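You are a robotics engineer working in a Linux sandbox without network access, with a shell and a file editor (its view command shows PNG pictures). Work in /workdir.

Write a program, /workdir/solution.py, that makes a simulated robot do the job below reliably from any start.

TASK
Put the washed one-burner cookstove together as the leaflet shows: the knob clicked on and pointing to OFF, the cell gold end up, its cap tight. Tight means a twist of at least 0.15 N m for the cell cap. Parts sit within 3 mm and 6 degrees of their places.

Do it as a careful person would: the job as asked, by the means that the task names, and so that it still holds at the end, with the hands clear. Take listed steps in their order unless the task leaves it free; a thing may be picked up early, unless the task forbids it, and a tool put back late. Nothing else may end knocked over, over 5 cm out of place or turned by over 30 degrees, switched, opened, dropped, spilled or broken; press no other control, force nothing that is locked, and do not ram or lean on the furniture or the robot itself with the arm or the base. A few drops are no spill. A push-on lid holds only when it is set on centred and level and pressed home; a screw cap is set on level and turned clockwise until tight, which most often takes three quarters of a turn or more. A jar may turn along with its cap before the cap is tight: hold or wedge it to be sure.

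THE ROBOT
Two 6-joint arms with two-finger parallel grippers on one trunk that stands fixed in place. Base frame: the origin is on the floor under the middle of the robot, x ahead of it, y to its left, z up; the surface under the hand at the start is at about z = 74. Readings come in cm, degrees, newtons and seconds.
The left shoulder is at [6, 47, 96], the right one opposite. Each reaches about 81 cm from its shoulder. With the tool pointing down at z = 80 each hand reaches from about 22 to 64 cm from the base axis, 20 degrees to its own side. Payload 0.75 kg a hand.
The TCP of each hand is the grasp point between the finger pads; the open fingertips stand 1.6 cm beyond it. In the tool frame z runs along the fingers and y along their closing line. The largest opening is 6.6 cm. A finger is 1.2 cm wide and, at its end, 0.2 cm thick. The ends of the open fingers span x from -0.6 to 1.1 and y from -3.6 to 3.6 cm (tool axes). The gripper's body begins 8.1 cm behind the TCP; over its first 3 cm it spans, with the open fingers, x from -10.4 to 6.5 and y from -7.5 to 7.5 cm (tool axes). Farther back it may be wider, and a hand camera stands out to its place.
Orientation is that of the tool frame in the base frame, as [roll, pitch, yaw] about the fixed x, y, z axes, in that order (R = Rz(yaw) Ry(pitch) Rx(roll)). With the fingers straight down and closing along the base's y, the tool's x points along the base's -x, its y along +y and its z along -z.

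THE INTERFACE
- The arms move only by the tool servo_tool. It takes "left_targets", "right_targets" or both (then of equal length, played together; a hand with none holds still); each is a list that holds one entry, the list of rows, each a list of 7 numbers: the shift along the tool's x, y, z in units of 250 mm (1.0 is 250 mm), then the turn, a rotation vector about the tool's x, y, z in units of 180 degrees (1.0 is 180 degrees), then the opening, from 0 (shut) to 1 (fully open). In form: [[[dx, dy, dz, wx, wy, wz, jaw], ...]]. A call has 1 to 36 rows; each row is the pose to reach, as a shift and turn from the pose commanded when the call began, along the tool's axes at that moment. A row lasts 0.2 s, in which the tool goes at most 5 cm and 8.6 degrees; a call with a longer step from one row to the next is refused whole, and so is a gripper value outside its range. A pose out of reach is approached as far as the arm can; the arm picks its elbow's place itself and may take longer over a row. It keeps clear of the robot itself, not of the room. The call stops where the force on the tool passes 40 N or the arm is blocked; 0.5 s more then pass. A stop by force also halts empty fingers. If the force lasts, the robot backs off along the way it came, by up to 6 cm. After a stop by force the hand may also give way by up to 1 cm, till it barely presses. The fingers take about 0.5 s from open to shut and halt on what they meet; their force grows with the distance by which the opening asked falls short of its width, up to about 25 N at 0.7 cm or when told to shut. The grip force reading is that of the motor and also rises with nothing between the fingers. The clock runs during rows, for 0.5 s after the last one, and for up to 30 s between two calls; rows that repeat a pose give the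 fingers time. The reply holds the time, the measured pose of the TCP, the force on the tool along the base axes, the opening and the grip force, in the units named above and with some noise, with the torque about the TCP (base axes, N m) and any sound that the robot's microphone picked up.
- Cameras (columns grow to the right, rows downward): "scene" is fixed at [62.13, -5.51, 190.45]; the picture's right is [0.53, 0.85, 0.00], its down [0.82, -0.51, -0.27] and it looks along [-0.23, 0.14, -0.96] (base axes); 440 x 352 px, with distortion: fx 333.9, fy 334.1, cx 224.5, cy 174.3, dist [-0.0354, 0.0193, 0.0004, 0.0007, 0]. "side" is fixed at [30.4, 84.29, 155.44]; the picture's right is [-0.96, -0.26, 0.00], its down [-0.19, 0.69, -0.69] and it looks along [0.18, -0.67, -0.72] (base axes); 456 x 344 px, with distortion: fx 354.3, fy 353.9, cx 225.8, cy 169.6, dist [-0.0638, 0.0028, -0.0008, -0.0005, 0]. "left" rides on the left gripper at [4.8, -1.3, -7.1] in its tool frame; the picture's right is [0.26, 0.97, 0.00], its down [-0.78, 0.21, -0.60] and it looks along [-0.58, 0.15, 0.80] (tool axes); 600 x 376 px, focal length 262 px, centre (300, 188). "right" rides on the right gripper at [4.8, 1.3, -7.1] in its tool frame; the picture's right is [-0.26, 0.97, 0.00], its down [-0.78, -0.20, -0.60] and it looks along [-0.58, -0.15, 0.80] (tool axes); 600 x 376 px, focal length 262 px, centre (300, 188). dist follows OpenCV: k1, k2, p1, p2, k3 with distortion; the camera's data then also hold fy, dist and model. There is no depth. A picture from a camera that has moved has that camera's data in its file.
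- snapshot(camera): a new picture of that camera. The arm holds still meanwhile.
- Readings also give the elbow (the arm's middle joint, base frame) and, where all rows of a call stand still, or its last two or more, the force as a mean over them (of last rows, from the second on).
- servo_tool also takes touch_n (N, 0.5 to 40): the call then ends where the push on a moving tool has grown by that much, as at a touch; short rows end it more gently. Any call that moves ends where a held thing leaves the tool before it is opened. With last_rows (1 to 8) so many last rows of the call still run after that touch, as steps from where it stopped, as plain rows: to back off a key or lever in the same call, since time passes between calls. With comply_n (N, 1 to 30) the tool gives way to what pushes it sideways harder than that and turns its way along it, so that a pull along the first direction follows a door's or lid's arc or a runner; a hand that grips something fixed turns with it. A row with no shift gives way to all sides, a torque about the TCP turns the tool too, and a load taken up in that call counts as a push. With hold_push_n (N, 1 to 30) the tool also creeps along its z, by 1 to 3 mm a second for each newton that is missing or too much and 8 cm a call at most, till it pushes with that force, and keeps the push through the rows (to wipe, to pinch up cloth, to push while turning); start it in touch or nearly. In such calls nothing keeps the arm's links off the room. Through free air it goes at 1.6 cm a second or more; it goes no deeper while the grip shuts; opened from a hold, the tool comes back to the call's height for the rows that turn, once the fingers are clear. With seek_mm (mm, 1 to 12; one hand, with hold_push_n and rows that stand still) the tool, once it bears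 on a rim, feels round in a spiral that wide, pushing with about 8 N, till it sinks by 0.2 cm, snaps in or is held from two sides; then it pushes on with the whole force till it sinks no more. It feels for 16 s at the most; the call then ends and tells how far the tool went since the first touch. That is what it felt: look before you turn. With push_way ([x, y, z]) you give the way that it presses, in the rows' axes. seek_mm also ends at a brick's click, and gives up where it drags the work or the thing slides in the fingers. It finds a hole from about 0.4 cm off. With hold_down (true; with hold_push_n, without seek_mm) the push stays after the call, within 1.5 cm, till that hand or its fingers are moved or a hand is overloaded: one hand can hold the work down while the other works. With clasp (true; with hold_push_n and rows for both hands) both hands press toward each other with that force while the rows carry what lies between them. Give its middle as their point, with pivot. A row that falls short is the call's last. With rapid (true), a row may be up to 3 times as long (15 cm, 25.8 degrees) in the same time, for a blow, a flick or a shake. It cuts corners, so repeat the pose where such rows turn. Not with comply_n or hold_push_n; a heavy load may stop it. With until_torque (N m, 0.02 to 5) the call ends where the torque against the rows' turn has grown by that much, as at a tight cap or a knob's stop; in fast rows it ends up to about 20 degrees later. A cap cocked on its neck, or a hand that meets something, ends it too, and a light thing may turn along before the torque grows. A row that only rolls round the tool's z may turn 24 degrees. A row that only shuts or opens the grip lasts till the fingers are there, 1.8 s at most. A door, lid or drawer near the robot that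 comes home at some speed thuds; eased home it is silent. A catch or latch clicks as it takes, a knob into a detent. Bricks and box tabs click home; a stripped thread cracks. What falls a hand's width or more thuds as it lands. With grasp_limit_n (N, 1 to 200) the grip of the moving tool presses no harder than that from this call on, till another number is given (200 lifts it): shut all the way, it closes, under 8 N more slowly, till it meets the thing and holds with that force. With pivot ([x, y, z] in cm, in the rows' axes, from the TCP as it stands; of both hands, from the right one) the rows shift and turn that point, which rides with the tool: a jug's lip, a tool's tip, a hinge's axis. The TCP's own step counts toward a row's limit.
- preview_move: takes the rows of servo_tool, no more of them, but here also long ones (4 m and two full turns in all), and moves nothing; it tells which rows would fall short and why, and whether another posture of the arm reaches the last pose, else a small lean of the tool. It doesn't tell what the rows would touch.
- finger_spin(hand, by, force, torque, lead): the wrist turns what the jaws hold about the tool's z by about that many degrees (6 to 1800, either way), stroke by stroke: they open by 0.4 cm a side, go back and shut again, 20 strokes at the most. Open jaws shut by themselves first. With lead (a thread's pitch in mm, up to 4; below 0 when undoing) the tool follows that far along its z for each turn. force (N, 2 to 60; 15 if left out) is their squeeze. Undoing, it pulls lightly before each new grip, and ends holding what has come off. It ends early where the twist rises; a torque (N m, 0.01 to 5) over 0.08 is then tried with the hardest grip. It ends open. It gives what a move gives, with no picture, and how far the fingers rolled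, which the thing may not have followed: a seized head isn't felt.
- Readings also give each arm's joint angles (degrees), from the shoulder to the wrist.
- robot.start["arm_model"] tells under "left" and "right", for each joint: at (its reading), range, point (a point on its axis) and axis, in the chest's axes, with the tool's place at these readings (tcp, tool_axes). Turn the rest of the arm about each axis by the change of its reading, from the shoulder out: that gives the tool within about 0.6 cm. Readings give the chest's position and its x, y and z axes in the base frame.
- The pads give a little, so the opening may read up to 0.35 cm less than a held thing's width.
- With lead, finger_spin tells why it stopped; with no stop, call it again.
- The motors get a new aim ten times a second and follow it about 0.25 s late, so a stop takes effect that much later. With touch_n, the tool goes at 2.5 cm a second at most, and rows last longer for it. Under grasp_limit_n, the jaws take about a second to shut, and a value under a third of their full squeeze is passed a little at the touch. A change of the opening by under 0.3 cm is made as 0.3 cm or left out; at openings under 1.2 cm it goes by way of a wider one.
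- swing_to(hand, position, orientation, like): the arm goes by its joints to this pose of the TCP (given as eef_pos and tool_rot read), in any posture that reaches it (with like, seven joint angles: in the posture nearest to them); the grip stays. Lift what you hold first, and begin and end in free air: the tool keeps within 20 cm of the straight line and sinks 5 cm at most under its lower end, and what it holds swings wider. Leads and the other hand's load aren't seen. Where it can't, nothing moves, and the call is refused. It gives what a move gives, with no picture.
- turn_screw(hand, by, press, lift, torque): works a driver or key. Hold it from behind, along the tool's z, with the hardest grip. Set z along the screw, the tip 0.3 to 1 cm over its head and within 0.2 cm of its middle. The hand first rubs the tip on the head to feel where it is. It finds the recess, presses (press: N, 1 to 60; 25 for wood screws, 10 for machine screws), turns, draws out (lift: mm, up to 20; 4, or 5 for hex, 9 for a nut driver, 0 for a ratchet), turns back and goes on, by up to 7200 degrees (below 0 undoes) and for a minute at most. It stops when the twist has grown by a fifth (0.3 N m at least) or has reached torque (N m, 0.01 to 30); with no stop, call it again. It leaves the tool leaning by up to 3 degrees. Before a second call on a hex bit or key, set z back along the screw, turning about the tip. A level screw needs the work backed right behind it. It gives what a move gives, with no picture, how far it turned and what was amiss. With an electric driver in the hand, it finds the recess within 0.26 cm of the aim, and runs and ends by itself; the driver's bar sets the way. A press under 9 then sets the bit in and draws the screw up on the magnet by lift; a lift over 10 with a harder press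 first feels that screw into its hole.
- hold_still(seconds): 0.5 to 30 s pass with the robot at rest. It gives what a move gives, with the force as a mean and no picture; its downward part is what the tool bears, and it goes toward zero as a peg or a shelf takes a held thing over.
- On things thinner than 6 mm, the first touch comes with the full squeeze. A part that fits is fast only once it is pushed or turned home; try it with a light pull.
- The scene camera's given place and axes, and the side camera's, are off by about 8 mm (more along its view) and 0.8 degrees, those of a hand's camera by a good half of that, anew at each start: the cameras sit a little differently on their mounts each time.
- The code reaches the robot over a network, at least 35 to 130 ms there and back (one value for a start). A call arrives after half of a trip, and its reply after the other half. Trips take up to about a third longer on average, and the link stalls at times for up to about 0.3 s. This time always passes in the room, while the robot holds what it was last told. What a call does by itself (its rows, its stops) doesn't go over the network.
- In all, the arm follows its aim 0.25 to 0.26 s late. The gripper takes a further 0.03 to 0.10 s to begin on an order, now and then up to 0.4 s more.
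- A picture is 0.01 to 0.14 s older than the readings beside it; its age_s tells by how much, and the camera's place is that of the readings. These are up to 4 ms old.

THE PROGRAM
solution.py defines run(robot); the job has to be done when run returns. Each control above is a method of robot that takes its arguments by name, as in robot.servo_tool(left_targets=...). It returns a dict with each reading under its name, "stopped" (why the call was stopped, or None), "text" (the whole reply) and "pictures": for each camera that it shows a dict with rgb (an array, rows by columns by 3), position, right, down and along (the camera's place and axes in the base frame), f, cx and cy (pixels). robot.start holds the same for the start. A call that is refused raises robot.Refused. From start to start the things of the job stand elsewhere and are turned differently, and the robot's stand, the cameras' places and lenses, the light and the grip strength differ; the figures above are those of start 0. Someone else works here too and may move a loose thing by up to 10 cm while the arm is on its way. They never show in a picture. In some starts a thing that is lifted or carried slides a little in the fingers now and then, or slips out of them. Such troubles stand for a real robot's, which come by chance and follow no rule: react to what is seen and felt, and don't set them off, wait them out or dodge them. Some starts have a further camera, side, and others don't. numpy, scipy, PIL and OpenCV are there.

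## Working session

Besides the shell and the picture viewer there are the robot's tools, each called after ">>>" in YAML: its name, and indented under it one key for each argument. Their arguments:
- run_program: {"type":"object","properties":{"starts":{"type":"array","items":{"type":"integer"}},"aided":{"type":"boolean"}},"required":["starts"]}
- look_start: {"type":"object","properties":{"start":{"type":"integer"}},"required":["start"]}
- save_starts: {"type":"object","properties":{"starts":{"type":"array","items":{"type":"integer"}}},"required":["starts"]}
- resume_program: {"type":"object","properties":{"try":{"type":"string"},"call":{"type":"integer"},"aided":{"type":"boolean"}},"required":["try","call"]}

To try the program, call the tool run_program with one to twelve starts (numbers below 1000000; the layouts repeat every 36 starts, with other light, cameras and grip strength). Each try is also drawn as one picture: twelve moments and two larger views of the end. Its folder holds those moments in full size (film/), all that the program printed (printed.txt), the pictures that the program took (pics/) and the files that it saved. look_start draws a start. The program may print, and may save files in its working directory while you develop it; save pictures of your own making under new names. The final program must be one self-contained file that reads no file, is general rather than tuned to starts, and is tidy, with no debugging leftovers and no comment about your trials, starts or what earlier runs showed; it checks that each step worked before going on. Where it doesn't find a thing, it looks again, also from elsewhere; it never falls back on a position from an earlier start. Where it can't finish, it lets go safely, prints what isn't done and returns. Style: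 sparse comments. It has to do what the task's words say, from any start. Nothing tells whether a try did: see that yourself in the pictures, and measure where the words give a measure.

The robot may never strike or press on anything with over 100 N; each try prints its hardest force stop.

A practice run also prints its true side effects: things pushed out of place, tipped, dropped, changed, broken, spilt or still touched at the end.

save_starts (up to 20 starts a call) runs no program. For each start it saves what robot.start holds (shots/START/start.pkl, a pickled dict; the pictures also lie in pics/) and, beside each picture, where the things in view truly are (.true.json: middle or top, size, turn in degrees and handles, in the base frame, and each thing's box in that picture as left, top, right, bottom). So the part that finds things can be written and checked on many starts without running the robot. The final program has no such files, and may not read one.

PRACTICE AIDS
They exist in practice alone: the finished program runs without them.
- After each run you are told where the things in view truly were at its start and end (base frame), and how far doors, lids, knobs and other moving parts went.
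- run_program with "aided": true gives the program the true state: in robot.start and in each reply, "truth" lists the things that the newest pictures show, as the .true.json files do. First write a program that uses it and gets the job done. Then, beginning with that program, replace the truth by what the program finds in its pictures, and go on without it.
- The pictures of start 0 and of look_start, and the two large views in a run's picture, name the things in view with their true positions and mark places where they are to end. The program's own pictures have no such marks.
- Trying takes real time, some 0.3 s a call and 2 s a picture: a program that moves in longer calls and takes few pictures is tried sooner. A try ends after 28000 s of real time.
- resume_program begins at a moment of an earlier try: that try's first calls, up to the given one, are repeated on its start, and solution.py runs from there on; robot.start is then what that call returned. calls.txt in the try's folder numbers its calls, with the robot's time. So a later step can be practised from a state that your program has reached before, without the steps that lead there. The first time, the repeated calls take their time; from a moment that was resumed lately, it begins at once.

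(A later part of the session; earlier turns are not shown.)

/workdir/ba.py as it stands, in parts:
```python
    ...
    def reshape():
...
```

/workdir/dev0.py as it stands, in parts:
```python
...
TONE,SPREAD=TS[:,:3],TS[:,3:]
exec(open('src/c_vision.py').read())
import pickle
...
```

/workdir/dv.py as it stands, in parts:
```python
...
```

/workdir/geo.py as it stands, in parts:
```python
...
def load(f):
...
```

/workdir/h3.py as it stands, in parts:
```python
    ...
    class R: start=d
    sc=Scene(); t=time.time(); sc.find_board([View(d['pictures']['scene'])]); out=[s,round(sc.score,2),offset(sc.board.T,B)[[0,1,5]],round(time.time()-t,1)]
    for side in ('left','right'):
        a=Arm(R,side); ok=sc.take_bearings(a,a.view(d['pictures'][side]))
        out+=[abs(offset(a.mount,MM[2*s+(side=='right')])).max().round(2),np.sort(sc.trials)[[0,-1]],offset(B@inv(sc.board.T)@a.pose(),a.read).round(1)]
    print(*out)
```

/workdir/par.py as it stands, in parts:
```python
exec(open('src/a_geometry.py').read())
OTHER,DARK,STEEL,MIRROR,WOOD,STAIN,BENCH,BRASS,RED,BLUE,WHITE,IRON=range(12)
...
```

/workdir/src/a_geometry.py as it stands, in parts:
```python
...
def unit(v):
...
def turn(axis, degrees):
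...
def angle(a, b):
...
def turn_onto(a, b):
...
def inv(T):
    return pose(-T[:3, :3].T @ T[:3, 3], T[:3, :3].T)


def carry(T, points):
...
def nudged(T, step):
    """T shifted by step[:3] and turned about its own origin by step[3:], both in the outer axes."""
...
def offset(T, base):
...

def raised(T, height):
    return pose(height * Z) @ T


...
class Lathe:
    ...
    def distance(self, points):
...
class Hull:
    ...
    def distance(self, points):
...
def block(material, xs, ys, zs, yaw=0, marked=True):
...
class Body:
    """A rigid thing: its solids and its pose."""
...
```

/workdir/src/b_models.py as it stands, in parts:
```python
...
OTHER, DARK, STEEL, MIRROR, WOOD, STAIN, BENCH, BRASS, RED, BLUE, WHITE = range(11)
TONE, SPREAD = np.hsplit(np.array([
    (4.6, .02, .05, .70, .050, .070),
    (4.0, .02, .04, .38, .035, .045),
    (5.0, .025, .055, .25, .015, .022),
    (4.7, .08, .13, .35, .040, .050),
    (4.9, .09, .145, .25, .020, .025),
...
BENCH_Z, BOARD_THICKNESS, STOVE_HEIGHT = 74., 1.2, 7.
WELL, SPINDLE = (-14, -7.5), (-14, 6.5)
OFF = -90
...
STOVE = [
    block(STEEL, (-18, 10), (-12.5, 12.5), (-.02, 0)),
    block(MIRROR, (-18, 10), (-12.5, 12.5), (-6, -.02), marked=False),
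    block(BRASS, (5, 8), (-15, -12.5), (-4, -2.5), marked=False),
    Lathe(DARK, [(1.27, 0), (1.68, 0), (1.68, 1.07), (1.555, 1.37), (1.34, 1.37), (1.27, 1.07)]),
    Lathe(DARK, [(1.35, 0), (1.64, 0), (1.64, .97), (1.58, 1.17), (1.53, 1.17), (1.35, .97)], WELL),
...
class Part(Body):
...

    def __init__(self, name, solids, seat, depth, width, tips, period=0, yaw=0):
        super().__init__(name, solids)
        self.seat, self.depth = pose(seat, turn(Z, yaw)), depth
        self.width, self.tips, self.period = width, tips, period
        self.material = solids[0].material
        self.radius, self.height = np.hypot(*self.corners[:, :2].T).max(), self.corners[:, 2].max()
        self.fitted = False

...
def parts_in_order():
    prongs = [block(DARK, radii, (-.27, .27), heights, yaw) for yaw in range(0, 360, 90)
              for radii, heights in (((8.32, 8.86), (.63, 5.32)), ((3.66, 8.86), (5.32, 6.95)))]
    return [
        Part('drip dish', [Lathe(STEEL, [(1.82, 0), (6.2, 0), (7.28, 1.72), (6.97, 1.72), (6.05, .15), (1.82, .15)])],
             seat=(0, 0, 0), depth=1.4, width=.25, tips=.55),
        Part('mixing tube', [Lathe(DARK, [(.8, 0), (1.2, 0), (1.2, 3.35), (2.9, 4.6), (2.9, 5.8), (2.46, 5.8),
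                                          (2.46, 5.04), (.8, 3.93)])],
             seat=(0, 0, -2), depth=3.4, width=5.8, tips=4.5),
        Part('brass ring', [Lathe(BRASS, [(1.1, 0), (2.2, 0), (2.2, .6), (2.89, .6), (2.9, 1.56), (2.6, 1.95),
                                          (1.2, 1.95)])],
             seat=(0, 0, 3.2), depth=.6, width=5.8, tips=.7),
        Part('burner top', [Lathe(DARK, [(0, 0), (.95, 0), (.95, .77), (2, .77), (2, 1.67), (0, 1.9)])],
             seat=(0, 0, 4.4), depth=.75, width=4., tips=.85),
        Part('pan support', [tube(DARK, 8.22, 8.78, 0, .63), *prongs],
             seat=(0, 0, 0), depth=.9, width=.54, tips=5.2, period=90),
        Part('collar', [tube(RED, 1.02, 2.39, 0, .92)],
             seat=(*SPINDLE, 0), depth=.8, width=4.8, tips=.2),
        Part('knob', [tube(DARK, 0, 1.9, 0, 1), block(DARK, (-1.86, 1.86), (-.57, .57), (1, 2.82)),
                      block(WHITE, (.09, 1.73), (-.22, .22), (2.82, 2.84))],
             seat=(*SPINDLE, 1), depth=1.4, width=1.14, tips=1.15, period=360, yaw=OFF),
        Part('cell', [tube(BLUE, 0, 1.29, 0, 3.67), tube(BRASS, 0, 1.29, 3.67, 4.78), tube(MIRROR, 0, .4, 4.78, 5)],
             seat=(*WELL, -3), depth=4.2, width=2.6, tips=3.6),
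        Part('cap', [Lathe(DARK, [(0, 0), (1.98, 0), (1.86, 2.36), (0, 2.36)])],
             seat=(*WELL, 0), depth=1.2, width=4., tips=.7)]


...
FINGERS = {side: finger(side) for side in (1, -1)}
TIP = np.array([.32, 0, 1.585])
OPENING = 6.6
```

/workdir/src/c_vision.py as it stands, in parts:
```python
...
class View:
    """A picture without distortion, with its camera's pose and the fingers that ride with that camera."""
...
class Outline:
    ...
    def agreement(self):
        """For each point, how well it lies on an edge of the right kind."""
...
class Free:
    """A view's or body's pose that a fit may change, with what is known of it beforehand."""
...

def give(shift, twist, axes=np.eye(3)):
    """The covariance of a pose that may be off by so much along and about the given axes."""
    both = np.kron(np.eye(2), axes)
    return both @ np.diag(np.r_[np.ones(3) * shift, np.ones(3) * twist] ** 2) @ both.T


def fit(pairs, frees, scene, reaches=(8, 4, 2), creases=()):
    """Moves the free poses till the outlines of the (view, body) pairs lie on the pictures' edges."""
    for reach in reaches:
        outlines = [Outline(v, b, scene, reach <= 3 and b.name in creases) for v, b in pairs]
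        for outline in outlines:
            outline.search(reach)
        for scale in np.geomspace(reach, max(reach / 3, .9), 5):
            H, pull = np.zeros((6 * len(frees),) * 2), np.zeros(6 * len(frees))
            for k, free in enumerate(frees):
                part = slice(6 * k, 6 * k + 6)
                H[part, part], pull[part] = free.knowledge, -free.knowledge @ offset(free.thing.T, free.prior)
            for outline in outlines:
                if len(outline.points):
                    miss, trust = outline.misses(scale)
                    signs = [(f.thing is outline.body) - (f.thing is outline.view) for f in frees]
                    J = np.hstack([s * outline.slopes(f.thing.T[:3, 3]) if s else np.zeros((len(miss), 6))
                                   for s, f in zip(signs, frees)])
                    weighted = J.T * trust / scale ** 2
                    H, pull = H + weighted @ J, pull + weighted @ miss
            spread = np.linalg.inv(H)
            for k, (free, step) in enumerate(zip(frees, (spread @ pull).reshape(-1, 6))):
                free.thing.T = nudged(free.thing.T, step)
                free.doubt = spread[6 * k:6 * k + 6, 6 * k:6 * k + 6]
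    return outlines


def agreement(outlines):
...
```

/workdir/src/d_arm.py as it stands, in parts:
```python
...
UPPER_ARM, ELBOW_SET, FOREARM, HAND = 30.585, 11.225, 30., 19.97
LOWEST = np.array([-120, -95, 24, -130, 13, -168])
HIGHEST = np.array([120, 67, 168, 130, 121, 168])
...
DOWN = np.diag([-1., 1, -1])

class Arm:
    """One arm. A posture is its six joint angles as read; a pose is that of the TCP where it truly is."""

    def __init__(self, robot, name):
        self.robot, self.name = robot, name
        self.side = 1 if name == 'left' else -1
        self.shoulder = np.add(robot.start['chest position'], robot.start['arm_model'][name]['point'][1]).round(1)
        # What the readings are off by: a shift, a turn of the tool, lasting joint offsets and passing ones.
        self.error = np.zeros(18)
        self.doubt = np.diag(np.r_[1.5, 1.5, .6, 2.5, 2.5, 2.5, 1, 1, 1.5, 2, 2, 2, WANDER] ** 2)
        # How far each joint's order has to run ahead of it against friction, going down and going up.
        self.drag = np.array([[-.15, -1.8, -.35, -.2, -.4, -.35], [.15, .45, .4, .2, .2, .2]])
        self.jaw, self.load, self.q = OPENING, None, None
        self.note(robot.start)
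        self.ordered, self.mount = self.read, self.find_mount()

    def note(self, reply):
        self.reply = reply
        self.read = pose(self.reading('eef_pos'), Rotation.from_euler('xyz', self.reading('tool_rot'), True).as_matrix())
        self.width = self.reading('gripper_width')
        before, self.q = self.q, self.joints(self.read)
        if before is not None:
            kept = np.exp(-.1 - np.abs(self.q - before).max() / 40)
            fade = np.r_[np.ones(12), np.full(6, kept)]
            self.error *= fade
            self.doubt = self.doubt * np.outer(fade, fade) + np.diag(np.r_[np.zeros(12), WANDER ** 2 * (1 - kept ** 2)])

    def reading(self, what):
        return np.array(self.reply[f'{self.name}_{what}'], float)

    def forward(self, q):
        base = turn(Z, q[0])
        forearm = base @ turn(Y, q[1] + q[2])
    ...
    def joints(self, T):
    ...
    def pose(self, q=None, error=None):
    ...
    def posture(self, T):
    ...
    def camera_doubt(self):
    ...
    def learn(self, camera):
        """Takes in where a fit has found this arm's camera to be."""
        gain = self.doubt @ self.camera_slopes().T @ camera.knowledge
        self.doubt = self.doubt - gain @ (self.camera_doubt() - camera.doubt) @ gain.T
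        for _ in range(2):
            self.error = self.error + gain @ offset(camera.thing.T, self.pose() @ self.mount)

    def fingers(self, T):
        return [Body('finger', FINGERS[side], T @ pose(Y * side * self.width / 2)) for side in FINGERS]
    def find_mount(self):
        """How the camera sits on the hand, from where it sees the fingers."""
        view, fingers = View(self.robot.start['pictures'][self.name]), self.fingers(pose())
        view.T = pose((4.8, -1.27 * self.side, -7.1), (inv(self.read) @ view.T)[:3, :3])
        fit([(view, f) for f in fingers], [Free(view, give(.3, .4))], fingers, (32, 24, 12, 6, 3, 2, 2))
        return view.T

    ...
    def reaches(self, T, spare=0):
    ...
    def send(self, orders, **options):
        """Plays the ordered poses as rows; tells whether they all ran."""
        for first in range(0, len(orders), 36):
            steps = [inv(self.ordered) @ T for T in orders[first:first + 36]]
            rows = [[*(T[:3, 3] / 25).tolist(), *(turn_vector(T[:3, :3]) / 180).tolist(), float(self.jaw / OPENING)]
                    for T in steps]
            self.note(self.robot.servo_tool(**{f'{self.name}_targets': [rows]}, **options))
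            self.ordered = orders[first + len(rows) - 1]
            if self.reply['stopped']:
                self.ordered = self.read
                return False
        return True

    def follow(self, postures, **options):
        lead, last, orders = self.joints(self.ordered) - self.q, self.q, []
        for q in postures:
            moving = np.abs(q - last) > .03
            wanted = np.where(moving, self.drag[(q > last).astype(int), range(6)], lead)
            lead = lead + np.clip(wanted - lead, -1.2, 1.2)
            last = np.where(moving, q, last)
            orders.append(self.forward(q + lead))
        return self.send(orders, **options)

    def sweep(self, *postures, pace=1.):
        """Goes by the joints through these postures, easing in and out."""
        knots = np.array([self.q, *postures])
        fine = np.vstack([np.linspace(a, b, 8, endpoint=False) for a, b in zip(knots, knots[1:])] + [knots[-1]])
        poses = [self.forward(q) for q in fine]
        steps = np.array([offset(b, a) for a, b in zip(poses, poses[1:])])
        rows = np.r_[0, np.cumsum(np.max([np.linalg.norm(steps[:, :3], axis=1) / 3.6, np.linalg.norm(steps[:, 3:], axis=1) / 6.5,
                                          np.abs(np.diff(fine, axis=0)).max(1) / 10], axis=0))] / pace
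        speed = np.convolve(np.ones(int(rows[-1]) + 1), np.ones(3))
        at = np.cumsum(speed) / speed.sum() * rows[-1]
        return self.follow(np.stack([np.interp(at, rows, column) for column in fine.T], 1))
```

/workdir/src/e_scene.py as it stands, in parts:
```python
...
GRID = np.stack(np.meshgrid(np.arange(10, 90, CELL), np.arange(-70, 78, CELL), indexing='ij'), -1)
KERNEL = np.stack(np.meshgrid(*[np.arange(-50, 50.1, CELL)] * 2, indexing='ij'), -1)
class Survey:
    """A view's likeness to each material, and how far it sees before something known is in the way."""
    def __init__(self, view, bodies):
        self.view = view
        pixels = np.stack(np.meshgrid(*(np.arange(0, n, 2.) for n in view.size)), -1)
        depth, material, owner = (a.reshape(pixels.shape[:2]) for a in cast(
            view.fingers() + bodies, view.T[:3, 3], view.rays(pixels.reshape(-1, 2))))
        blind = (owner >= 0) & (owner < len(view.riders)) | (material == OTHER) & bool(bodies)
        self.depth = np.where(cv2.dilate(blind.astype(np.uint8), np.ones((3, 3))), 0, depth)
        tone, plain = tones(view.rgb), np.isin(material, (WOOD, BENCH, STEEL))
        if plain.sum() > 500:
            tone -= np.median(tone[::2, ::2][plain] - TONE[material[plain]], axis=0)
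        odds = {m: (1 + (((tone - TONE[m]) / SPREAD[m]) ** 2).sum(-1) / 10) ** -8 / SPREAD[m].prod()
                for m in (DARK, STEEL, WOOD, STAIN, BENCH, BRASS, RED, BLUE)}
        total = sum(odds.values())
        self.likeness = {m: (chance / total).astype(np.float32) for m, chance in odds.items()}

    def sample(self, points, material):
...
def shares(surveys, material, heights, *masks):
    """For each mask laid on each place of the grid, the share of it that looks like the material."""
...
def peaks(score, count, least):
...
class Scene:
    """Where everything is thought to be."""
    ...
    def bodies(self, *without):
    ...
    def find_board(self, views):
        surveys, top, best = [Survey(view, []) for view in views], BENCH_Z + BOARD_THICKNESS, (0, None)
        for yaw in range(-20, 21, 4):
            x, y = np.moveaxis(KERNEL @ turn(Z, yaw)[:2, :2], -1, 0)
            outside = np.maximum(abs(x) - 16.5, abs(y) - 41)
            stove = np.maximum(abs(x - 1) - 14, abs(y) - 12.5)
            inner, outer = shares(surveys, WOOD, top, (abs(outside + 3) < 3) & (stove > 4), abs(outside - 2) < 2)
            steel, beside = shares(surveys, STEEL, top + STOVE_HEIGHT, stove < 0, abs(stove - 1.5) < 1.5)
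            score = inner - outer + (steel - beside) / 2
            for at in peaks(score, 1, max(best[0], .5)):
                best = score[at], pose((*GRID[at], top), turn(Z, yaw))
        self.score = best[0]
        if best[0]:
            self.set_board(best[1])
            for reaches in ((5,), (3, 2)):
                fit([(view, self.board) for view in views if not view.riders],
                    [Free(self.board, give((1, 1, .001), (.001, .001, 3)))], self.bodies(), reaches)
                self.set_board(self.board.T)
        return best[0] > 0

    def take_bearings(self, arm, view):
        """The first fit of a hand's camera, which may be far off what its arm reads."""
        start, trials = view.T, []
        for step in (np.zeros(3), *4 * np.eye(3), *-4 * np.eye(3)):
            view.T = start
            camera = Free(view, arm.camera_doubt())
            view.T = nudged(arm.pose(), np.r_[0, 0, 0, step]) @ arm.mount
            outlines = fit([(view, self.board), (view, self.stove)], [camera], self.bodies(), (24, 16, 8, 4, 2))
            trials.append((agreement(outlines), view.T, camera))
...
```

View /workdir/v/a.png

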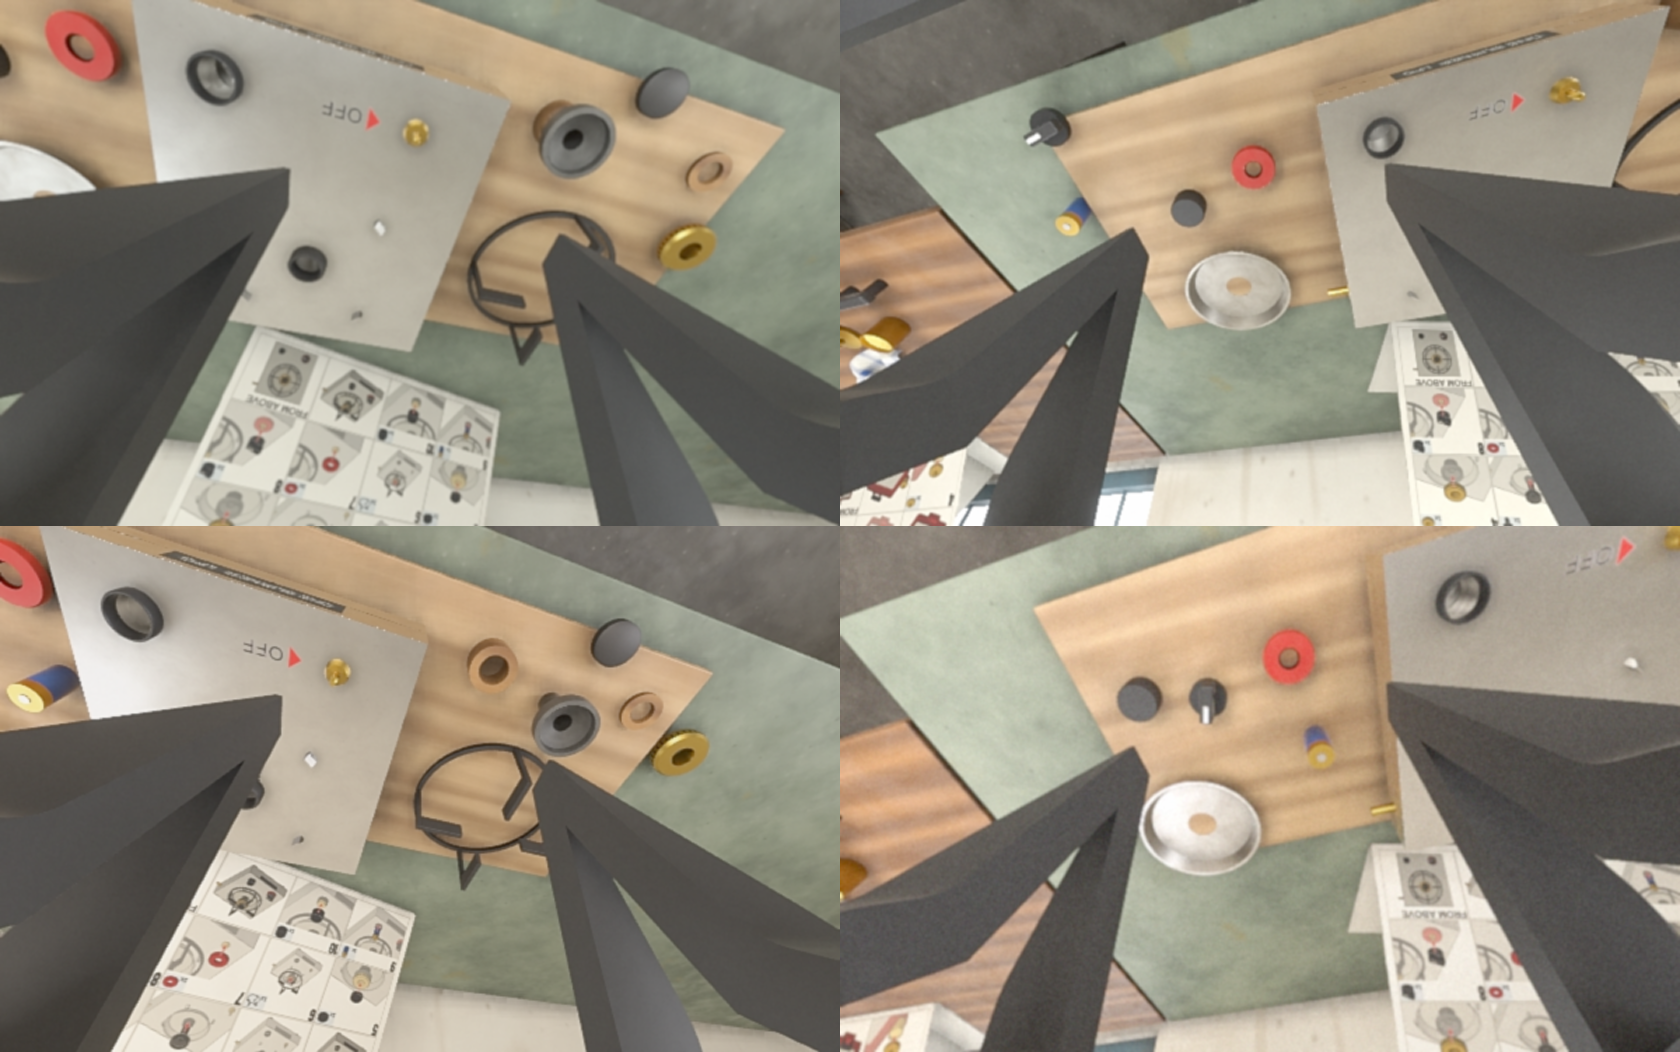

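```bash
cd /workdir && python3 - <<'E'
s=open('src/b_models.py').read()
s=s.replace("(4.6, .02, .05, .70, .050, .070)","(4.85, .02, .06, .55, .060, .080)").replace("block(BRASS, (5, 8), (-15, -12.5)","block(BRASS, (5.5, 7.5), (-15, -12.5)")
open('src/b_models.py','w').write(s)
s=open('src/e_scene.py').read()
s=s.replace('''            tone -= np.median(tone[::2, ::2][plain] - TONE[material[plain]], axis=0)
''','''            tone -= np.median(tone[::2, ::2][plain] - TONE[material[plain]], axis=0)
        else:
            tone -= np.median(tone[tone[..., 0] > np.percentile(tone[..., 0], 35)], axis=0) - TONE[OTHER]
''')
open('src/e_scene.py','w').write(s)
E
sed -i 's/,round(time.time()-t,1)\]/]/; s/,offset(B@inv(sc.board.T)@a.pose(),a.read).round(1)/,offset(B@inv(sc.board.T)@a.pose(),a.read).round(1)[:3]/' h3.py; time python3 h3.py
```

```text
0 0.91 [-0.47  1.43  0.14] 0.05 [0.26 0.78] [-0.1 -0.  -0. ] 0.01 [0.66 0.67] [ 0.   0.3 -0.1]
1 0.84 [-0.99  1.88  0.77] 0.01 [0.28 0.82] [-0.1 -0.5 -0.2] 0.03 [0.24 0.78] [-0.3 -0.2  0.2]
2 0.86 [-0.47 -0.16 -0.15] 0.03 [0.68 0.68] [-0.  -0.2  0. ] 0.04 [0.67 0.69] [ 0.3  0.1 -0.1]
3 0.85 [-0.77 -0.62  0.26] 0.02 [0.37 0.79] [0.3 0.7 0.1] 0.01 [0.74 0.74] [-0.2  0.   0.1]
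4 0.83 [-3.01  0.89 -0.27] 0.03 [0.3 0.8] [ 0.  -0.2 -0.2] 0.01 [0.49 0.64] [-0.   0.3  0.1]
5 0.69 [ 0.38  0.37 -0.04] 0.02 [0.31 0.84] [ 0.2  0.2 -0. ] 0.03 [0.81 0.81] [ 0.   0.3 -0.2]
6 0.76 [-1.62  0.58 -0.44] 0.04 [0.61 0.62] [ 0.1  0.  -0.1] 0.04 [0.26 0.62] [-0.4  0.6  0.1]
7 0.78 [-0.45  0.38  0.9 ] 0.01 [0.77 0.78] [-0.1  0.2  0.1] 0.02 [0.73 0.73] [-0.4  0.3 -0.2]
8 0.77 [ 0.71 -2.05 -0.25] 0.05 [0.27 0.8 ] [-0.5 -0.2 -0. ] 0.02 [0.18 0.72] [ 0.2 -0.2 -0.2]
9 0.95 [ 1.49  1.71 -0.21] 0.02 [0.81 0.81] [-0.2  0.   0.2] 0.72 [0.76 0.77] [-0.2 -0.1  0. ]
10 0.85 [-1.29  0.27 -0.22] 0.01 [0.46 0.75] [-0.4 -0.7 -0.3] 0.02 [0.22 0.84] [ 0.1  0.3 -0.1]
11 0.74 [ 0.65 -0.12  0.08] 0.01 [0.7  0.72] [-0.3  0.4  0.2] 0.03 [0.63 0.63] [-0.2 -0.6  0.3]
12 0.74 [ 0.04 -1.84  0.31] 0.02 [0.81 0.81] [ 0.1  0.2 -0.1] 0.01 [0.42 0.72] [-0.1  0.4  0.1]
13 0.77 [-1.6  -0.17 -0.5 ] 0.01 [0.18 0.67] [0.3 0.4 0. ] 0.02 [0.78 0.79] [-0.2  0.1 -0. ]
14 0.8 [ 0.39 -0.49  0.5 ] 0.01 [0.41 0.74] [-0.2 -0.3 -0.1] 0.06 [0.78 0.78] [-0.3  0.   0.2]
15 0.92 [ 0.99 -2.54  0.22] 0.02 [0.18 0.61] [ 0.2 -0.3 -0.2] 0.45 [0.49 0.63] [-0.2  0.2  0.1]
16 0.86 [1.24 1.5  1.05] 0.01 [0.24 0.6 ] [0.2 0.5 0.3] 0.03 [0.7  0.71] [-0.4 -0.4  0.1]
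17 0.88 [-0.52  0.2  -0.59] 0.04 [0.57 0.64] [ 0.5 -0.1 -0.3] 0.02 [0.74 0.75] [-0.  0.  0.]
18 0.67 [ 0.87 -0.5   0.3 ] 0.02 [0.23 0.75] [-0.1 -0.3 -0.1] 0.02 [0.78 0.79] [ 0.2 -0.5  0.2]
19 0.92 [-1.28  0.84 -0.51] 0.02 [0.28 0.79] [ 0.4  0.2 -0.2] 0.01 [0.1  0.81] [-0.4  0.4 -0. ]
20 0.91 [ 0.19  1.47 -0.33] 0.03 [0.65 0.65] [-0.5 -0.1  0.4] 0.02 [0.67 0.69] [-0.  -0.4  0. ]
21 0.72 [ 0.89 -0.    0.22] 0.5 [0.78 0.8 ] [-0.1  0.1  0.2] 0.02 [0.84 0.84] [-0.2  0.2  0.1]
22 0.86 [1.71 0.1  0.84] 0.02 [0.2 0.8] [-0.4 -0.1  0.1] 0.03 [0.3  0.77] [-0.1 -0.2  0. ]
23 0.61 [ 1.71  2.86 -0.58] 0.02 [0.28 0.84] [-0.3  0.   0.2] 0.02 [0.39 0.74] [-0.3 -0.1 -0.1]
24 0.89 [-1.83  0.91  0.52] 0.07 [0.27 0.76] [-0.3  0.4  0.1] 0.01 [0.35 0.76] [-0.4 -0.1  0.1]
25 0.86 [ 0.72  0.21 -0.45] 0.03 [0.69 0.7 ] [-0.   0.4  0.1] 0.01 [0.45 0.49] [-0.2 -0.1  0.2]
26 0.68 [-2.3   1.61 -0.11] 0.02 [0.25 0.76] [-0.2  0.2  0.1] 0.05 [0.46 0.86] [ 0.   0.2 -0.2]
27 0.93 [-0.12  0.13  0.33] 0.01 [0.21 0.75] [ 0.4  0.1 -0.2] 0.07 [0.22 0.67] [-0.4  0.7  0.2]
28 0.72 [-0.02  1.99 -0.23] 0.06 [0.11 0.81] [-0.1  0.   0.1] 0.01 [0.08 0.81] [-0.6  0.2  0.2]
29 0.96 [ 0.05 -1.53 -0.73] 0.05 [0.33 0.74] [-0.4  0.1  0.1] 0.02 [0.78 0.79] [-0.3 -0.1  0.2]
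30 0.93 [1.21 0.28 0.59] 0.03 [0.79 0.8 ] [0.4 0.6 0.1] 0.04 [0.3  0.77] [-0.1  0.2  0.1]
31 0.83 [-0.62 -1.43  0.19] 0.04 [0.74 0.74] [-0.1 -0.  -0. ] 0.04 [0.31 0.73] [-1.   0.6  0.5]
32 0.92 [ 0.4  -2.26  0.23] 0.03 [0.21 0.73] [ 0.2 -0.1 -0.2] 0.01 [0.22 0.79] [-0.  0. -0.]
33 0.76 [-0.57 -1.48 -0.94] 0.0 [0.26 0.67] [-0.7 -0.8  0.1] 0.03 [0.73 0.73] [ 0.1 -0.1 -0.1]
34 0.81 [-0.61 -0.7   0.05] 0.03 [0.28 0.76] [0.  0.4 0.1] 0.04 [0.59 0.6 ] [-0.1  0.3 -0. ]
35 0.89 [-0.67 -1.17 -0.97] 0.08 [0.81 0.81] [ 0.2 -0.1  0.4] 0.01 [0.21 0.81] [ 0.   0.3 -0.1]
36 0.89 [-0.5  -1.96 -0.51] 0.06 [0.61 0.61] [-0. -0.  0.] 0.04 [0.13 0.81] [-0.1  0.2 -0.1]
37 0.84 [-2.05 -1.4  -0.84] 0.02 [0.77 0.77] [-0.2 -0.6 -0.2] 0.02 [0.35 0.74] [-0.2 -0.2  0.2]
38 0.95 [ 1.37 -0.95 -0.05] 0.07 [0.21 0.71] [ 0.  -0.2  0.1] 0.07 [0.32 0.79] [ 0.3  0.1 -0. ]
39 0.92 [1.12 1.71 0.38] 0.06 [0.27 0.77] [0.2 0.8 0.1] 0.05 [0.26 0.75] [-0.3 -0.   0.1]
real	1m13.443s
user	1m12.173s
sys	0m0.519s
```

```bash
cd /workdir && python3 - <<'E'
s=open('src/c_vision.py').read()
a=s.index('def give('); b=s.index('def fit(')
s=s[:a]+'''def give(shift, twist, axes=np.eye(3), lever=np.zeros(3)):
    """The covariance of a pose that may be off by so much along and about axes that lie a lever's length away."""
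    spread = np.block([[axes, np.radians(np.cross(axes.T, lever)).T], [np.zeros((3, 3)), axes]])
    return spread @ np.diag(np.r_[np.ones(3) * shift, np.ones(3) * twist] ** 2) @ spread.T


'''+s[b:]
s=s.replace("def fit(pairs, frees, scene, reaches=(8, 4, 2), creases=()):","def fit(pairs, frees, scene, reaches):").replace("reach <= 3 and b.name in creases","reach <= 3 and isinstance(b, Part)")
s+='''

def best_fit(starts, doubt, thing, pairs, scene, reaches):
    """Fits one pose from several starts and keeps the best; gives its agreement and what the fit knows of it."""
    trials, prior = [], thing.T
    for start in starts:
        thing.T = prior
        free = Free(thing, doubt)
        thing.T = start
        trials.append((agreement(fit(pairs, [free], scene, reaches)), thing.T, free))
    quality, thing.T, free = max(trials, key=lambda trial: trial[0])
    return quality, free
'''
open('src/c_vision.py','w').write(s)

s=open('src/d_arm.py').read()
s=s.replace('''        fit([(view, f) for f in fingers], [Free(view, give(.3, .4))], fingers, (32, 24, 12, 6, 3, 2, 2))
''','''        best_fit([pose(shift) @ view.T for shift in (0 * Z, .8 * Z, -.8 * Z, .5 * X, -.5 * X)], give((.35, .3, .5), .3),
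                 view, [(view, f) for f in fingers], fingers, (28, 20, 12, 6, 3, 2, 2))
''')
s=s.replace('''        if before is not None:
            kept''','''        if before is not None:
            kept''').replace('''(1 - kept ** 2)])
''','''(1 - kept ** 2)])
        self.carry_load()

    def carry_load(self):
        if self.load:
            self.load.T = self.pose() @ self.grip
''')
s=s.replace('''offset(camera.thing.T, self.pose() @ self.mount)
''','''offset(camera.thing.T, self.pose() @ self.mount)
        self.carry_load()
''')
s=s.replace("self.jaw, self.load, self.q = OPENING, None, None","self.jaw, self.load, self.grip, self.q = OPENING, None, None, None\n        self.out_of_step = True")
s=s.replace('''                self.ordered = self.read
                return False
        return True
''','''                self.ordered, self.out_of_step = self.read, True
                raise Setback(self.reply['stopped'])
''').replace('''        """Plays the ordered poses as rows; tells whether they all ran."""
''','')
s=s.replace("        return self.send(orders, **options)","        self.send(orders, **options)").replace("        return self.follow(np.stack","        self.follow(np.stack")
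s=s.replace('''class Arm:''','''class Setback(Exception):
    """A step went wrong in a way that a fresh look and another try may mend."""


class Arm:''')
s+='''
    def glide(self, T, step=.5):
        """Goes straight, at about step cm a row, and ends slowly."""
        start, first = self.pose(), self.q
        way = offset(T, start)
        rows = int(max(np.linalg.norm(way[:3]), np.linalg.norm(way[3:]) / 4) / step) + 1
        speed = np.convolve(np.ones(rows), (2, 2, 1))
        self.follow([self.posture(nudged(start, way * s)) for s in np.cumsum(speed) / speed.sum()])
        lead = self.joints(self.ordered) - self.q
        for joint in np.flatnonzero(np.abs(self.q - first) > .6):
            way = int(self.q[joint] > first[joint])
            self.drag[way, joint] += np.clip(lead[joint] - self.drag[way, joint], -.5, .5) / 3

    def shove(self, shift, step=.2):
        """Shifts the ordered pose, whether or not the hand can follow."""
        rows = int(np.linalg.norm(shift) / step) + 2
        self.send([pose(shift * (k + 1) / rows) @ self.ordered for k in range(rows)])

    def trim(self, point, goal, within):
        """Brings a point that rides with the tool to its goal; the last bit is left to the wrist, which sticks least."""
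        for _ in range(7):
            here = carry(self.pose(), point)
            miss = goal - here
            if miss[2] > .2:
                self.glide(pose(miss) @ self.pose())
            elif miss[2] < -.12 or np.hypot(*miss[:2]) > .3:
                self.shove(.9 * miss)
            elif np.hypot(*miss[:2]) > within:
                wrist = np.eye(6)[3:5]
                slopes = np.stack([carry(self.pose(self.q + w), point) - here for w in wrist], 1)[:2]
                change = np.linalg.solve(slopes.T @ slopes + .005 * np.eye(2), slopes.T @ miss[:2]) @ wrist
                self.send([self.forward(self.joints(self.ordered) + s * change) for s in (.3, .6, .9)])
            else:
                return

    def set_jaw(self, width, **options):
        self.jaw = min(width, OPENING)
        self.send([self.ordered] * 3, **options)

    def fall_in_step(self):
        """After a stop the ordered pose is only roughly known; a swing on the spot sets it anew."""
        if self.out_of_step:
            try:
                T = self.read
                self.note(self.robot.swing_to(hand=self.name, position=self.reading('eef_pos').tolist(),
                                              orientation=self.reading('tool_rot').tolist(),
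                                              like=self.reading('joint angles').tolist()))
                self.ordered, self.out_of_step = T, bool(self.reply['stopped'])
            except self.robot.Refused:
                pass
'''
open('src/d_arm.py','w').write(s)

s=open('src/e_scene.py').read()
a=s.index('        start, trials = view.T, []')
s=s[:a]+'''        starts = [nudged(arm.pose(), np.r_[0, 0, 0, 4 * axis]) @ arm.mount for axis in (0 * Z, X, Y, Z, -X, -Y, -Z)]
        quality, camera = best_fit(starts, arm.camera_doubt(), view, [(view, self.board), (view, self.stove)],
                                   self.bodies(), (24, 16, 8, 4, 2))
        if quality > .45:
            arm.learn(camera)
        return quality > .45

    def seat(self, part):
        return self.stove.T @ part.seat

    def ground(self, places):
        """The height of the stove, board or bench at these places."""
        points = np.concatenate([places, 0 * places[..., :1]], -1)
        x, y, _ = np.moveaxis(carry(inv(self.board.T), points), -1, 0)
        u, v, _ = np.moveaxis(carry(inv(self.stove.T), points), -1, 0)
        return (BENCH_Z + BOARD_THICKNESS * ((abs(x) < 16.5) & (abs(y) < 41))
                + STOVE_HEIGHT * ((abs(u + 4) < 14) & (abs(v) < 12.5)))

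    def place_camera(self, arm, view):
        """Fits the view to the stove, the parts on it and the board. The stove may have slid a little."""
        fitted = [(part, inv(self.stove.T) @ part.T) for part in self.parts if part.fitted]
        whole = Body('stove', STOVE, self.stove.T)
        pairs = [(view, body) for body in (self.board, self.stove, *(part for part, _ in fitted))]
        camera = Free(view, arm.camera_doubt())
        fit(pairs, [camera], self.bodies(), (12, 7))
        frees = [camera, Free(self.stove, give((.05, .05, .001), (.001, .001, .15)))]
        frees += [Free(part, give(.04, (.4, .4, 2))) for part, _ in fitted]
        outlines = fit(pairs, frees, self.bodies(), (5, 3, 2))
        for part, on_stove in fitted:
            part.T = self.stove.T @ on_stove
        arm.learn(camera)
        return outlines

    def refit(self, part, views, doubt, reaches=(12, 7, 4, 3, 2)):
        """Fits a part to the views; tells how well it agrees with them."""
        return agreement(fit([(view, part) for view in views], [Free(part, doubt)], self.bodies(), reaches))

    def settle(self, part, views):
        """Fits a loose part, which stands square if it seems to stand nearly so."""
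        quality = self.refit(part, views, give(.4, (3, 3, 8), lever=part.T[:3, 3] - part.middle()))
        if angle(part.T[:3, 2], Z) < 4:
            part.T = turned_about(part.T, part.middle(), turn_onto(part.T[:3, 2], Z))
            quality = self.refit(part, views, give(.2, (.01, .01, 4)), (3, 2))
        return quality

    def spots(self, part, surveys):
        """The places that have the colour and about the size of a part."""
        r = np.linalg.norm(KERNEL, axis=-1)
        inner, outer, height = part.patch
        like, around = shares(surveys, part.material, self.ground(GRID) + height,
                              (r >= inner) & (r <= outer), abs(r - part.radius - 1.9) < .7)
        return [GRID[at] for at in peaks(like - around, 6, .2)]

    def laid(self, part, place, R):
        low = (part.corners @ R.T)[:, 2].min()
        return pose((*place - R[:2, 2] * part.height / 2, self.ground(place) - low), R)

    def guess(self, part, place, surveys, tilts):
        """The best pose of a part near a place, and how well it agrees with the pictures."""
        point = np.r_[place, self.ground(place) + part.patch[2]] + part.patch[1] * np.array([X, Y, -X, -Y])
        surveys = sorted(surveys, key=lambda s: -s.sample(point, part.material)[1].sum())[:3]
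        views, trials = [s.view for s in surveys], []
        for tilt in tilts:
            for way, spin in itertools.product(range(0, 360, 360 if tilt % 180 == 0 else 90 if tilt < 30 else 45),
                                               np.linspace(0, part.period, 6 if part.period else 1, endpoint=False)):
                part.T = self.laid(part, place, turn(turn(Z, way) @ X, tilt) @ turn(Z, spin))
                trials.append((self.refit(part, views[:2], self.vague(part), (8, 4)), part.T))
        finals = []
        for _, part.T in sorted(trials, key=lambda trial: -trial[0])[:3]:
            finals.append((self.refit(part, views, self.vague(part), (5, 3, 2, 2)), part.T))
        part.T = None
        return max(finals, key=lambda trial: trial[0])

    def vague(self, part):
        return give(1, np.array([50, 50, 120]) / part.radius, lever=part.T[:3, 3] - part.middle())

    def find_parts(self, views, wanted):
        """Looks for the wanted parts in the views, first standing or leaning, then lying in any way."""
        for tilts, enough in (((0,), .7), ((0, 25), .66), ((0, 25, 55, 90, 125, 160, 180), .5)):
            missing = [part for part in wanted if part.T is None]
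            if not missing:
                break
            surveys = [Survey(view, self.bodies()) for view in views]
            guesses = [(*self.guess(part, place, surveys, tilts), part)
                       for part in missing for place in self.spots(part, surveys)]
            self.guesses = getattr(self, 'guesses', []) + [guesses]
            for quality, T, part in sorted(guesses, key=lambda guess: -guess[0]):
                middle = carry(T, Z * part.height / 2)
                taken = any(p.T is not None and p.material == part.material and np.linalg.norm(p.middle() - middle) < 2.5
                            for p in missing)
                if part.T is None and quality > enough and not taken:
                    part.T = T
'''
s=s.replace("        whole = Body('stove', STOVE, self.stove.T)\n","").replace("        self.score = best[0]\n","")
open('src/e_scene.py','w').write(s)

s=open('src/a_geometry.py').read()
s=s.replace('''def raised(T''','''def turned_about(T, point, R):
    return pose(point - R @ point, R) @ T


def raised(T''')
s=s.replace('''    return pose(-T[:3, :3].T @ T[:3, 3], T[:3, :3].T)
''','''    return np.linalg.inv(T)
''')
open('src/a_geometry.py','w').write(s)

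s=open('src/b_models.py').read()
s=s.replace("def __init__(self, name, solids, seat,","def __init__(self, name, solids, patch, seat,").replace("        self.material = solids[0].material\n","        self.material, self.patch = solids[0].material, patch\n")
for old,p in [("seat=(0, 0, 0), depth=1.4","(2.2, 6.5, .8)"),("seat=(0, 0, -2)","(0, 2.4, 4.6)"),("seat=(0, 0, 3.2)","(1.2, 2.6, 1.3)"),("seat=(0, 0, 4.4)","(0, 1.7, 1.2)"),("seat=(0, 0, 0), depth=.9","(8.25, 8.75, .4)"),("seat=(*SPINDLE, 0)","(1.1, 2.2, 1)"),("seat=(*SPINDLE, 1)","(0, 1.6, 1.2)"),("seat=(*WELL, -3)","(0, 1.2, 1.6)"),("seat=(*WELL, 0)","(0, 1.7, 1.3)")]:
    s=s.replace(old,f"patch={p}, "+old)
open('src/b_models.py','w').write(s)
E
cat > src/f_plan.py <<'E'


# ---------------------------------------------------------------- planning

def box_points(*spans, gap=1.4):
    axes = [np.linspace(a, b, int(np.ceil((b - a) / gap)) + 1) for a, b in spans]
    return np.array([p for p in itertools.product(*axes) if any(v in span for v, span in zip(p, spans))])


def hand_points(side, jaw):
    """Points on the hand, and the room that each of them needs."""
    blade = np.array([np.linspace(a, b, 12) for a, b in zip(*np.split(FINGERS[1][0].corners, 2))]).reshape(-1, 3)
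    one = np.vstack([blade, FINGER_ROOT]) + Y * jaw / 2
    points = np.vstack([one, one * (1, -1, 1), HAND_BODY, HAND_CAMERA * (1, -side, 1)])
    return points, np.interp(-points[:, 2], (-1.6, 6), (.05, .75))


FINGER_ROOT = box_points((-2.6, 3), (.6, 3), (-6.4, -5))
HAND_CAMERA = box_points((4.2, 6.4), (.4, 2.4), (-8.8, -6.8))
HAND_BODY = np.vstack([box_points((-2.6, 2.6), (-7.5, 7.5), (-10.6, -7.9)),
                       box_points((-10.4, -5), (-2.4, 2.4), (-14, -10.1)),
                       box_points((-4.5, 3), (-3, 3), (-22, -12), gap=2.6)])
STANDOFF = 3.5
HOVER = 1.3
REGRIP_COST = 8.


def leaning(way, tilt):
    return turn(Z, way) @ turn(Y, -tilt) @ DOWN


def backed(T, distance):
    return T @ pose(-distance * Z)


def jaw_for(part):
    return min(part.width + 1.5, OPENING)


def holds(part):
    """The ways to take a part: how awkward each is, and the tool's pose in the part's frame."""
    def pinch(tilt, x=0):
        R = leaning(0, tilt)
        tip = (x + .35 * R[0, 2], 0, part.tips + .5 * abs(R[0, 2]))
        return pose(tip - R @ TIP, R)

    if part.name == 'drip dish':
        turns = [leaning(0, 33) @ turn(Z, spin) for spin in (90, -90)]
        return [(0, pose((-6.52, 0, part.tips) - R @ TIP, R)) for R in turns]
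    tilts = (0, 6, 12, 18, 24, 30, 35, 40, 45, -10, -20, -30, -40, -50, -60)
    ways = [((tilt / 22) ** 2, pinch(tilt, -4.5 * (part.name == 'pan support'))) for tilt in tilts]
    if part.name == 'knob':
        ways += [(cost, pose(R=turn(Z, 180)) @ hold) for cost, hold in ways]
    return ways


class Planner:
    """Chooses hands, grips and ways that are in reach and clear of the scene."""

    def __init__(self, scene, arms):
        self.scene, self.arms = scene, arms

    def room(self, arm, T, jaw, without=None, loaded=False):
        points, needs = hand_points(arm.side, jaw)
        if loaded:
            points = np.vstack([points, carry(arm.grip, arm.load.corners)])
            needs = np.r_[needs, np.zeros(len(points) - len(needs))]
        points = carry(T, points)
        return min((body.distance(points) - needs).min() for body in self.scene.bodies(without))

    def strain(self, arm, T):
        q = arm.posture(T)
        spare = np.minimum(q - LOWEST, HIGHEST - q)
        if spare.min() < 0:
            return np.inf
        return (np.clip(1 - spare / 16, 0, 1) ** 2).sum() * 3 + (q[3] / 60) ** 2 + (q[5] / 130) ** 2

    def best_turn(self, arm, part, T, hold, lift):
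        """Of the poses that hold a part at T in this way, the easiest: its cost and the tool's pose."""
        options = []
        for spin in range(0, 360, part.period or 15):
            tool = T @ pose(R=turn(Z, spin)) @ hold
            if tool[2, 2] < -.3 and arm.reaches(tool):
                options.append((max(self.strain(arm, t) for t in (tool, raised(tool, lift), backed(tool, STANDOFF))), tool))
        best = np.inf, None
        for strain, tool in sorted(options, key=lambda option: option[0]):
            if strain >= best[0]:
                break
            room = self.room(arm, tool, jaw_for(part), part)
            if room > 0:
                wide = min(self.room(arm, backed(tool, d), jaw_for(part) + .6, part) for d in (.7, STANDOFF))
                cost = strain + 5 * max(0, .5 - wide)
                if wide > -.25 and cost < best[0]:
                    best = cost, tool
        return best

    def rests(self, part):
        """Where a part can be put down to be taken anew, by either hand."""
        if part.name == 'drip dish':
            return []
        if part.name == 'pan support':
            return [self.scene.seat(part) @ pose(R=turn(Z, yaw)) for yaw in (30, 45, 60)]
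        yaws = (OFF, OFF - 40, OFF + 40) if part.period else (0,)
        poses = [self.scene.stove.T @ pose((x, -.5, 0), turn(Z, yaw)) for x in (-14.5, -12.5) for yaw in yaws]
        others = self.scene.bodies(part, self.scene.stove)
        return [T for T in poses if all(b.distance(carry(T, part.corners)).min() > .6 for b in others)]

    def move(self, part):
        """The next move of a part: the arm, the tool's pose to take it, and its rest, or None for its seat."""
        ways = [(arm, cost, hold) for arm in self.arms for cost, hold in holds(part)]

        def costs(T, lift, among):
            return [self.best_turn(arm, part, T, hold, lift) if wanted else (np.inf, None)
                    for (arm, _, hold), wanted in zip(ways, among)]

        awkward = np.array([cost for _, cost, _ in ways])
        taking = costs(part.T, part.depth + HOVER, np.ones(len(ways)))
        take = np.array([cost for cost, _ in taking]) + awkward
        put = np.array([cost for cost, _ in costs(self.scene.seat(part), part.depth + HOVER, np.ones(len(ways)))])
        options = [((take + put).min(), (take + put).argmin(), None)]
        if options[0][0] > REGRIP_COST:
            for rest in self.rests(part):
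                there = np.array([cost for cost, _ in costs(rest, 2, np.isfinite(take) | np.isfinite(put))])
                options.append(((take + there).min() + (there + awkward + put).min() + REGRIP_COST,
                                (take + there).argmin(), rest))
        cost, k, rest = min(options, key=lambda option: option[0])
        self.cost = cost
        if np.isinf(cost):
            raise Setback('no grip in reach takes it to its seat')
        return ways[k][0], taking[k][1], rest

    def lifted(self, arm, T, height):
        """The posture with the TCP at least that high, drawn in as far as its reach asks."""
        T = raised(T, max(0, height - T[2, 3]))
        wrist = backed(T, HAND)[:3, 3] - arm.shoulder - arm.error[:3]
        excess = max(0, np.hypot(*wrist[:2]) - np.sqrt(59.3 ** 2 - wrist[2] ** 2))
        return np.clip(arm.posture(pose(-excess * unit(wrist * (1, 1, 0))) @ T), LOWEST, HIGHEST)

    def way(self, arm, goal):
        """Postures that lead to the goal over whatever stands between."""
        start, end, options = arm.pose(), arm.posture(goal), []
        low = min(start[2, 3], goal[2, 3])
        for height in (None, *np.arange(low + 2, max(low + 8, 104), 2.5)):
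            knots = [self.lifted(arm, T, height) for T in (start, goal) if height] + [end]
            poses = [arm.pose(q) for a, b in zip([arm.q] + knots, knots)
                     for q in np.linspace(a, b, int(np.abs((b - a) * (1, 1, 1, .4, .4, .3)).max() / 1.5) + 2)]
            rooms = np.array([self.room(arm, T, max(arm.jaw, arm.width), arm.load, bool(arm.load)) for T in poses])
            gone = np.r_[0, np.cumsum([np.linalg.norm(b[:2, 3] - a[:2, 3]) for a, b in zip(poses, poses[1:])])]
            needed = np.minimum(1.6, np.minimum(rooms[0] + .25 * gone, rooms[-1] + .25 * (gone[-1] - gone)) - .3)
            options.append(((rooms - needed).min(), knots))
            if options[-1][0] > 0:
                break
        return max(options, key=lambda option: option[0])[1]

    def viewpoint(self, arm, point, distance, way):
        """A pose from which the camera sees a point between the fingers, looking about that way."""
        options = []
        for swerve, tilt in itertools.product(range(-60, 61, 20), (-20, -10, 0, 10, 20, 30)):
            R = leaning(way + swerve, tilt)
            T = pose(point - R @ (TIP + unit(TIP - arm.mount[:3, 3]) * distance), R)
            options.append((self.strain(arm, T) + (swerve / 25) ** 2 + (tilt / 15 + .4) ** 2, T))
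        for cost, T in sorted(options, key=lambda option: option[0]):
            if np.isfinite(cost) and self.room(arm, T, OPENING) > 1.2:
                return T
E
cat > src/g_job.py <<'E'


# ---------------------------------------------------------------- the job

# Places on the left half of the board to look at, and the way to look.
ROUND = (((-8, 4), -40), ((-12, 22), 0), ((4, 24), -70), ((2, 42), -10), ((-14, 40), -80))


class Job:
    def __init__(self, robot):
        self.robot, self.scene = robot, Scene()
        self.arms = [Arm(robot, 'left'), Arm(robot, 'right')]
        self.planner = Planner(self.scene, self.arms)

    def park(self, arm):
        home = pose((33, 44 * arm.side, 103), leaning(-6 * arm.side, 0))
        if np.linalg.norm(offset(home, arm.pose())[:3]) > 6:
            arm.sweep(*self.planner.way(arm, home))

    def travel(self, arm, T):
        for other in self.arms:
            if other is not arm:
                self.park(other)
        arm.sweep(*self.planner.way(arm, T), pace=.7 if arm.load else 1)
        arm.fall_in_step()

    def look(self, arm):
        view = arm.view()
        self.scene.place_camera(arm, view)
        return view

    def look_at(self, arm, point, distance, way):
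        T = self.planner.viewpoint(arm, point, distance, way)
        if T is None:
            return []
        arm.jaw = OPENING
        self.travel(arm, T)
        arm.set_jaw(OPENING)
        return [self.look(arm)]

    def find_stove(self):
        scene = self.scene
        if not scene.find_board([View(self.robot.start['pictures']['scene'])]):
            raise Setback('the stove is not in sight')
        for arm in self.arms:
            scene.take_bearings(arm, arm.view(self.robot.start['pictures'][arm.name]))

    def look_round(self):
        views = []
        for arm in self.arms:
            for (x, y), way in ROUND:
                views += self.look_at(arm, carry(self.scene.board.T, (x, y * arm.side, 1)), 19, way * arm.side)
        return views
E
cat > dev_survey.py <<'E'

import pickle
def run(robot):
    job=Job(robot); job.find_stove(); log=[]
    v0=Arm.view
    def view(self,picture=None):
        picture=self.robot.snapshot(camera=self.name)['pictures'][self.name]
        log.append((self.name,{k:v for k,v in self.reply.items() if k.startswith(('left','right'))},picture))
        return v0(self,picture)
    Arm.view=view
    try: job.look_round()
    finally: pickle.dump((dict(robot.start),log),open('log.pkl','wb'))
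E
cat src/*.py dev_survey.py > solution.py
```

```text
(no output)
```

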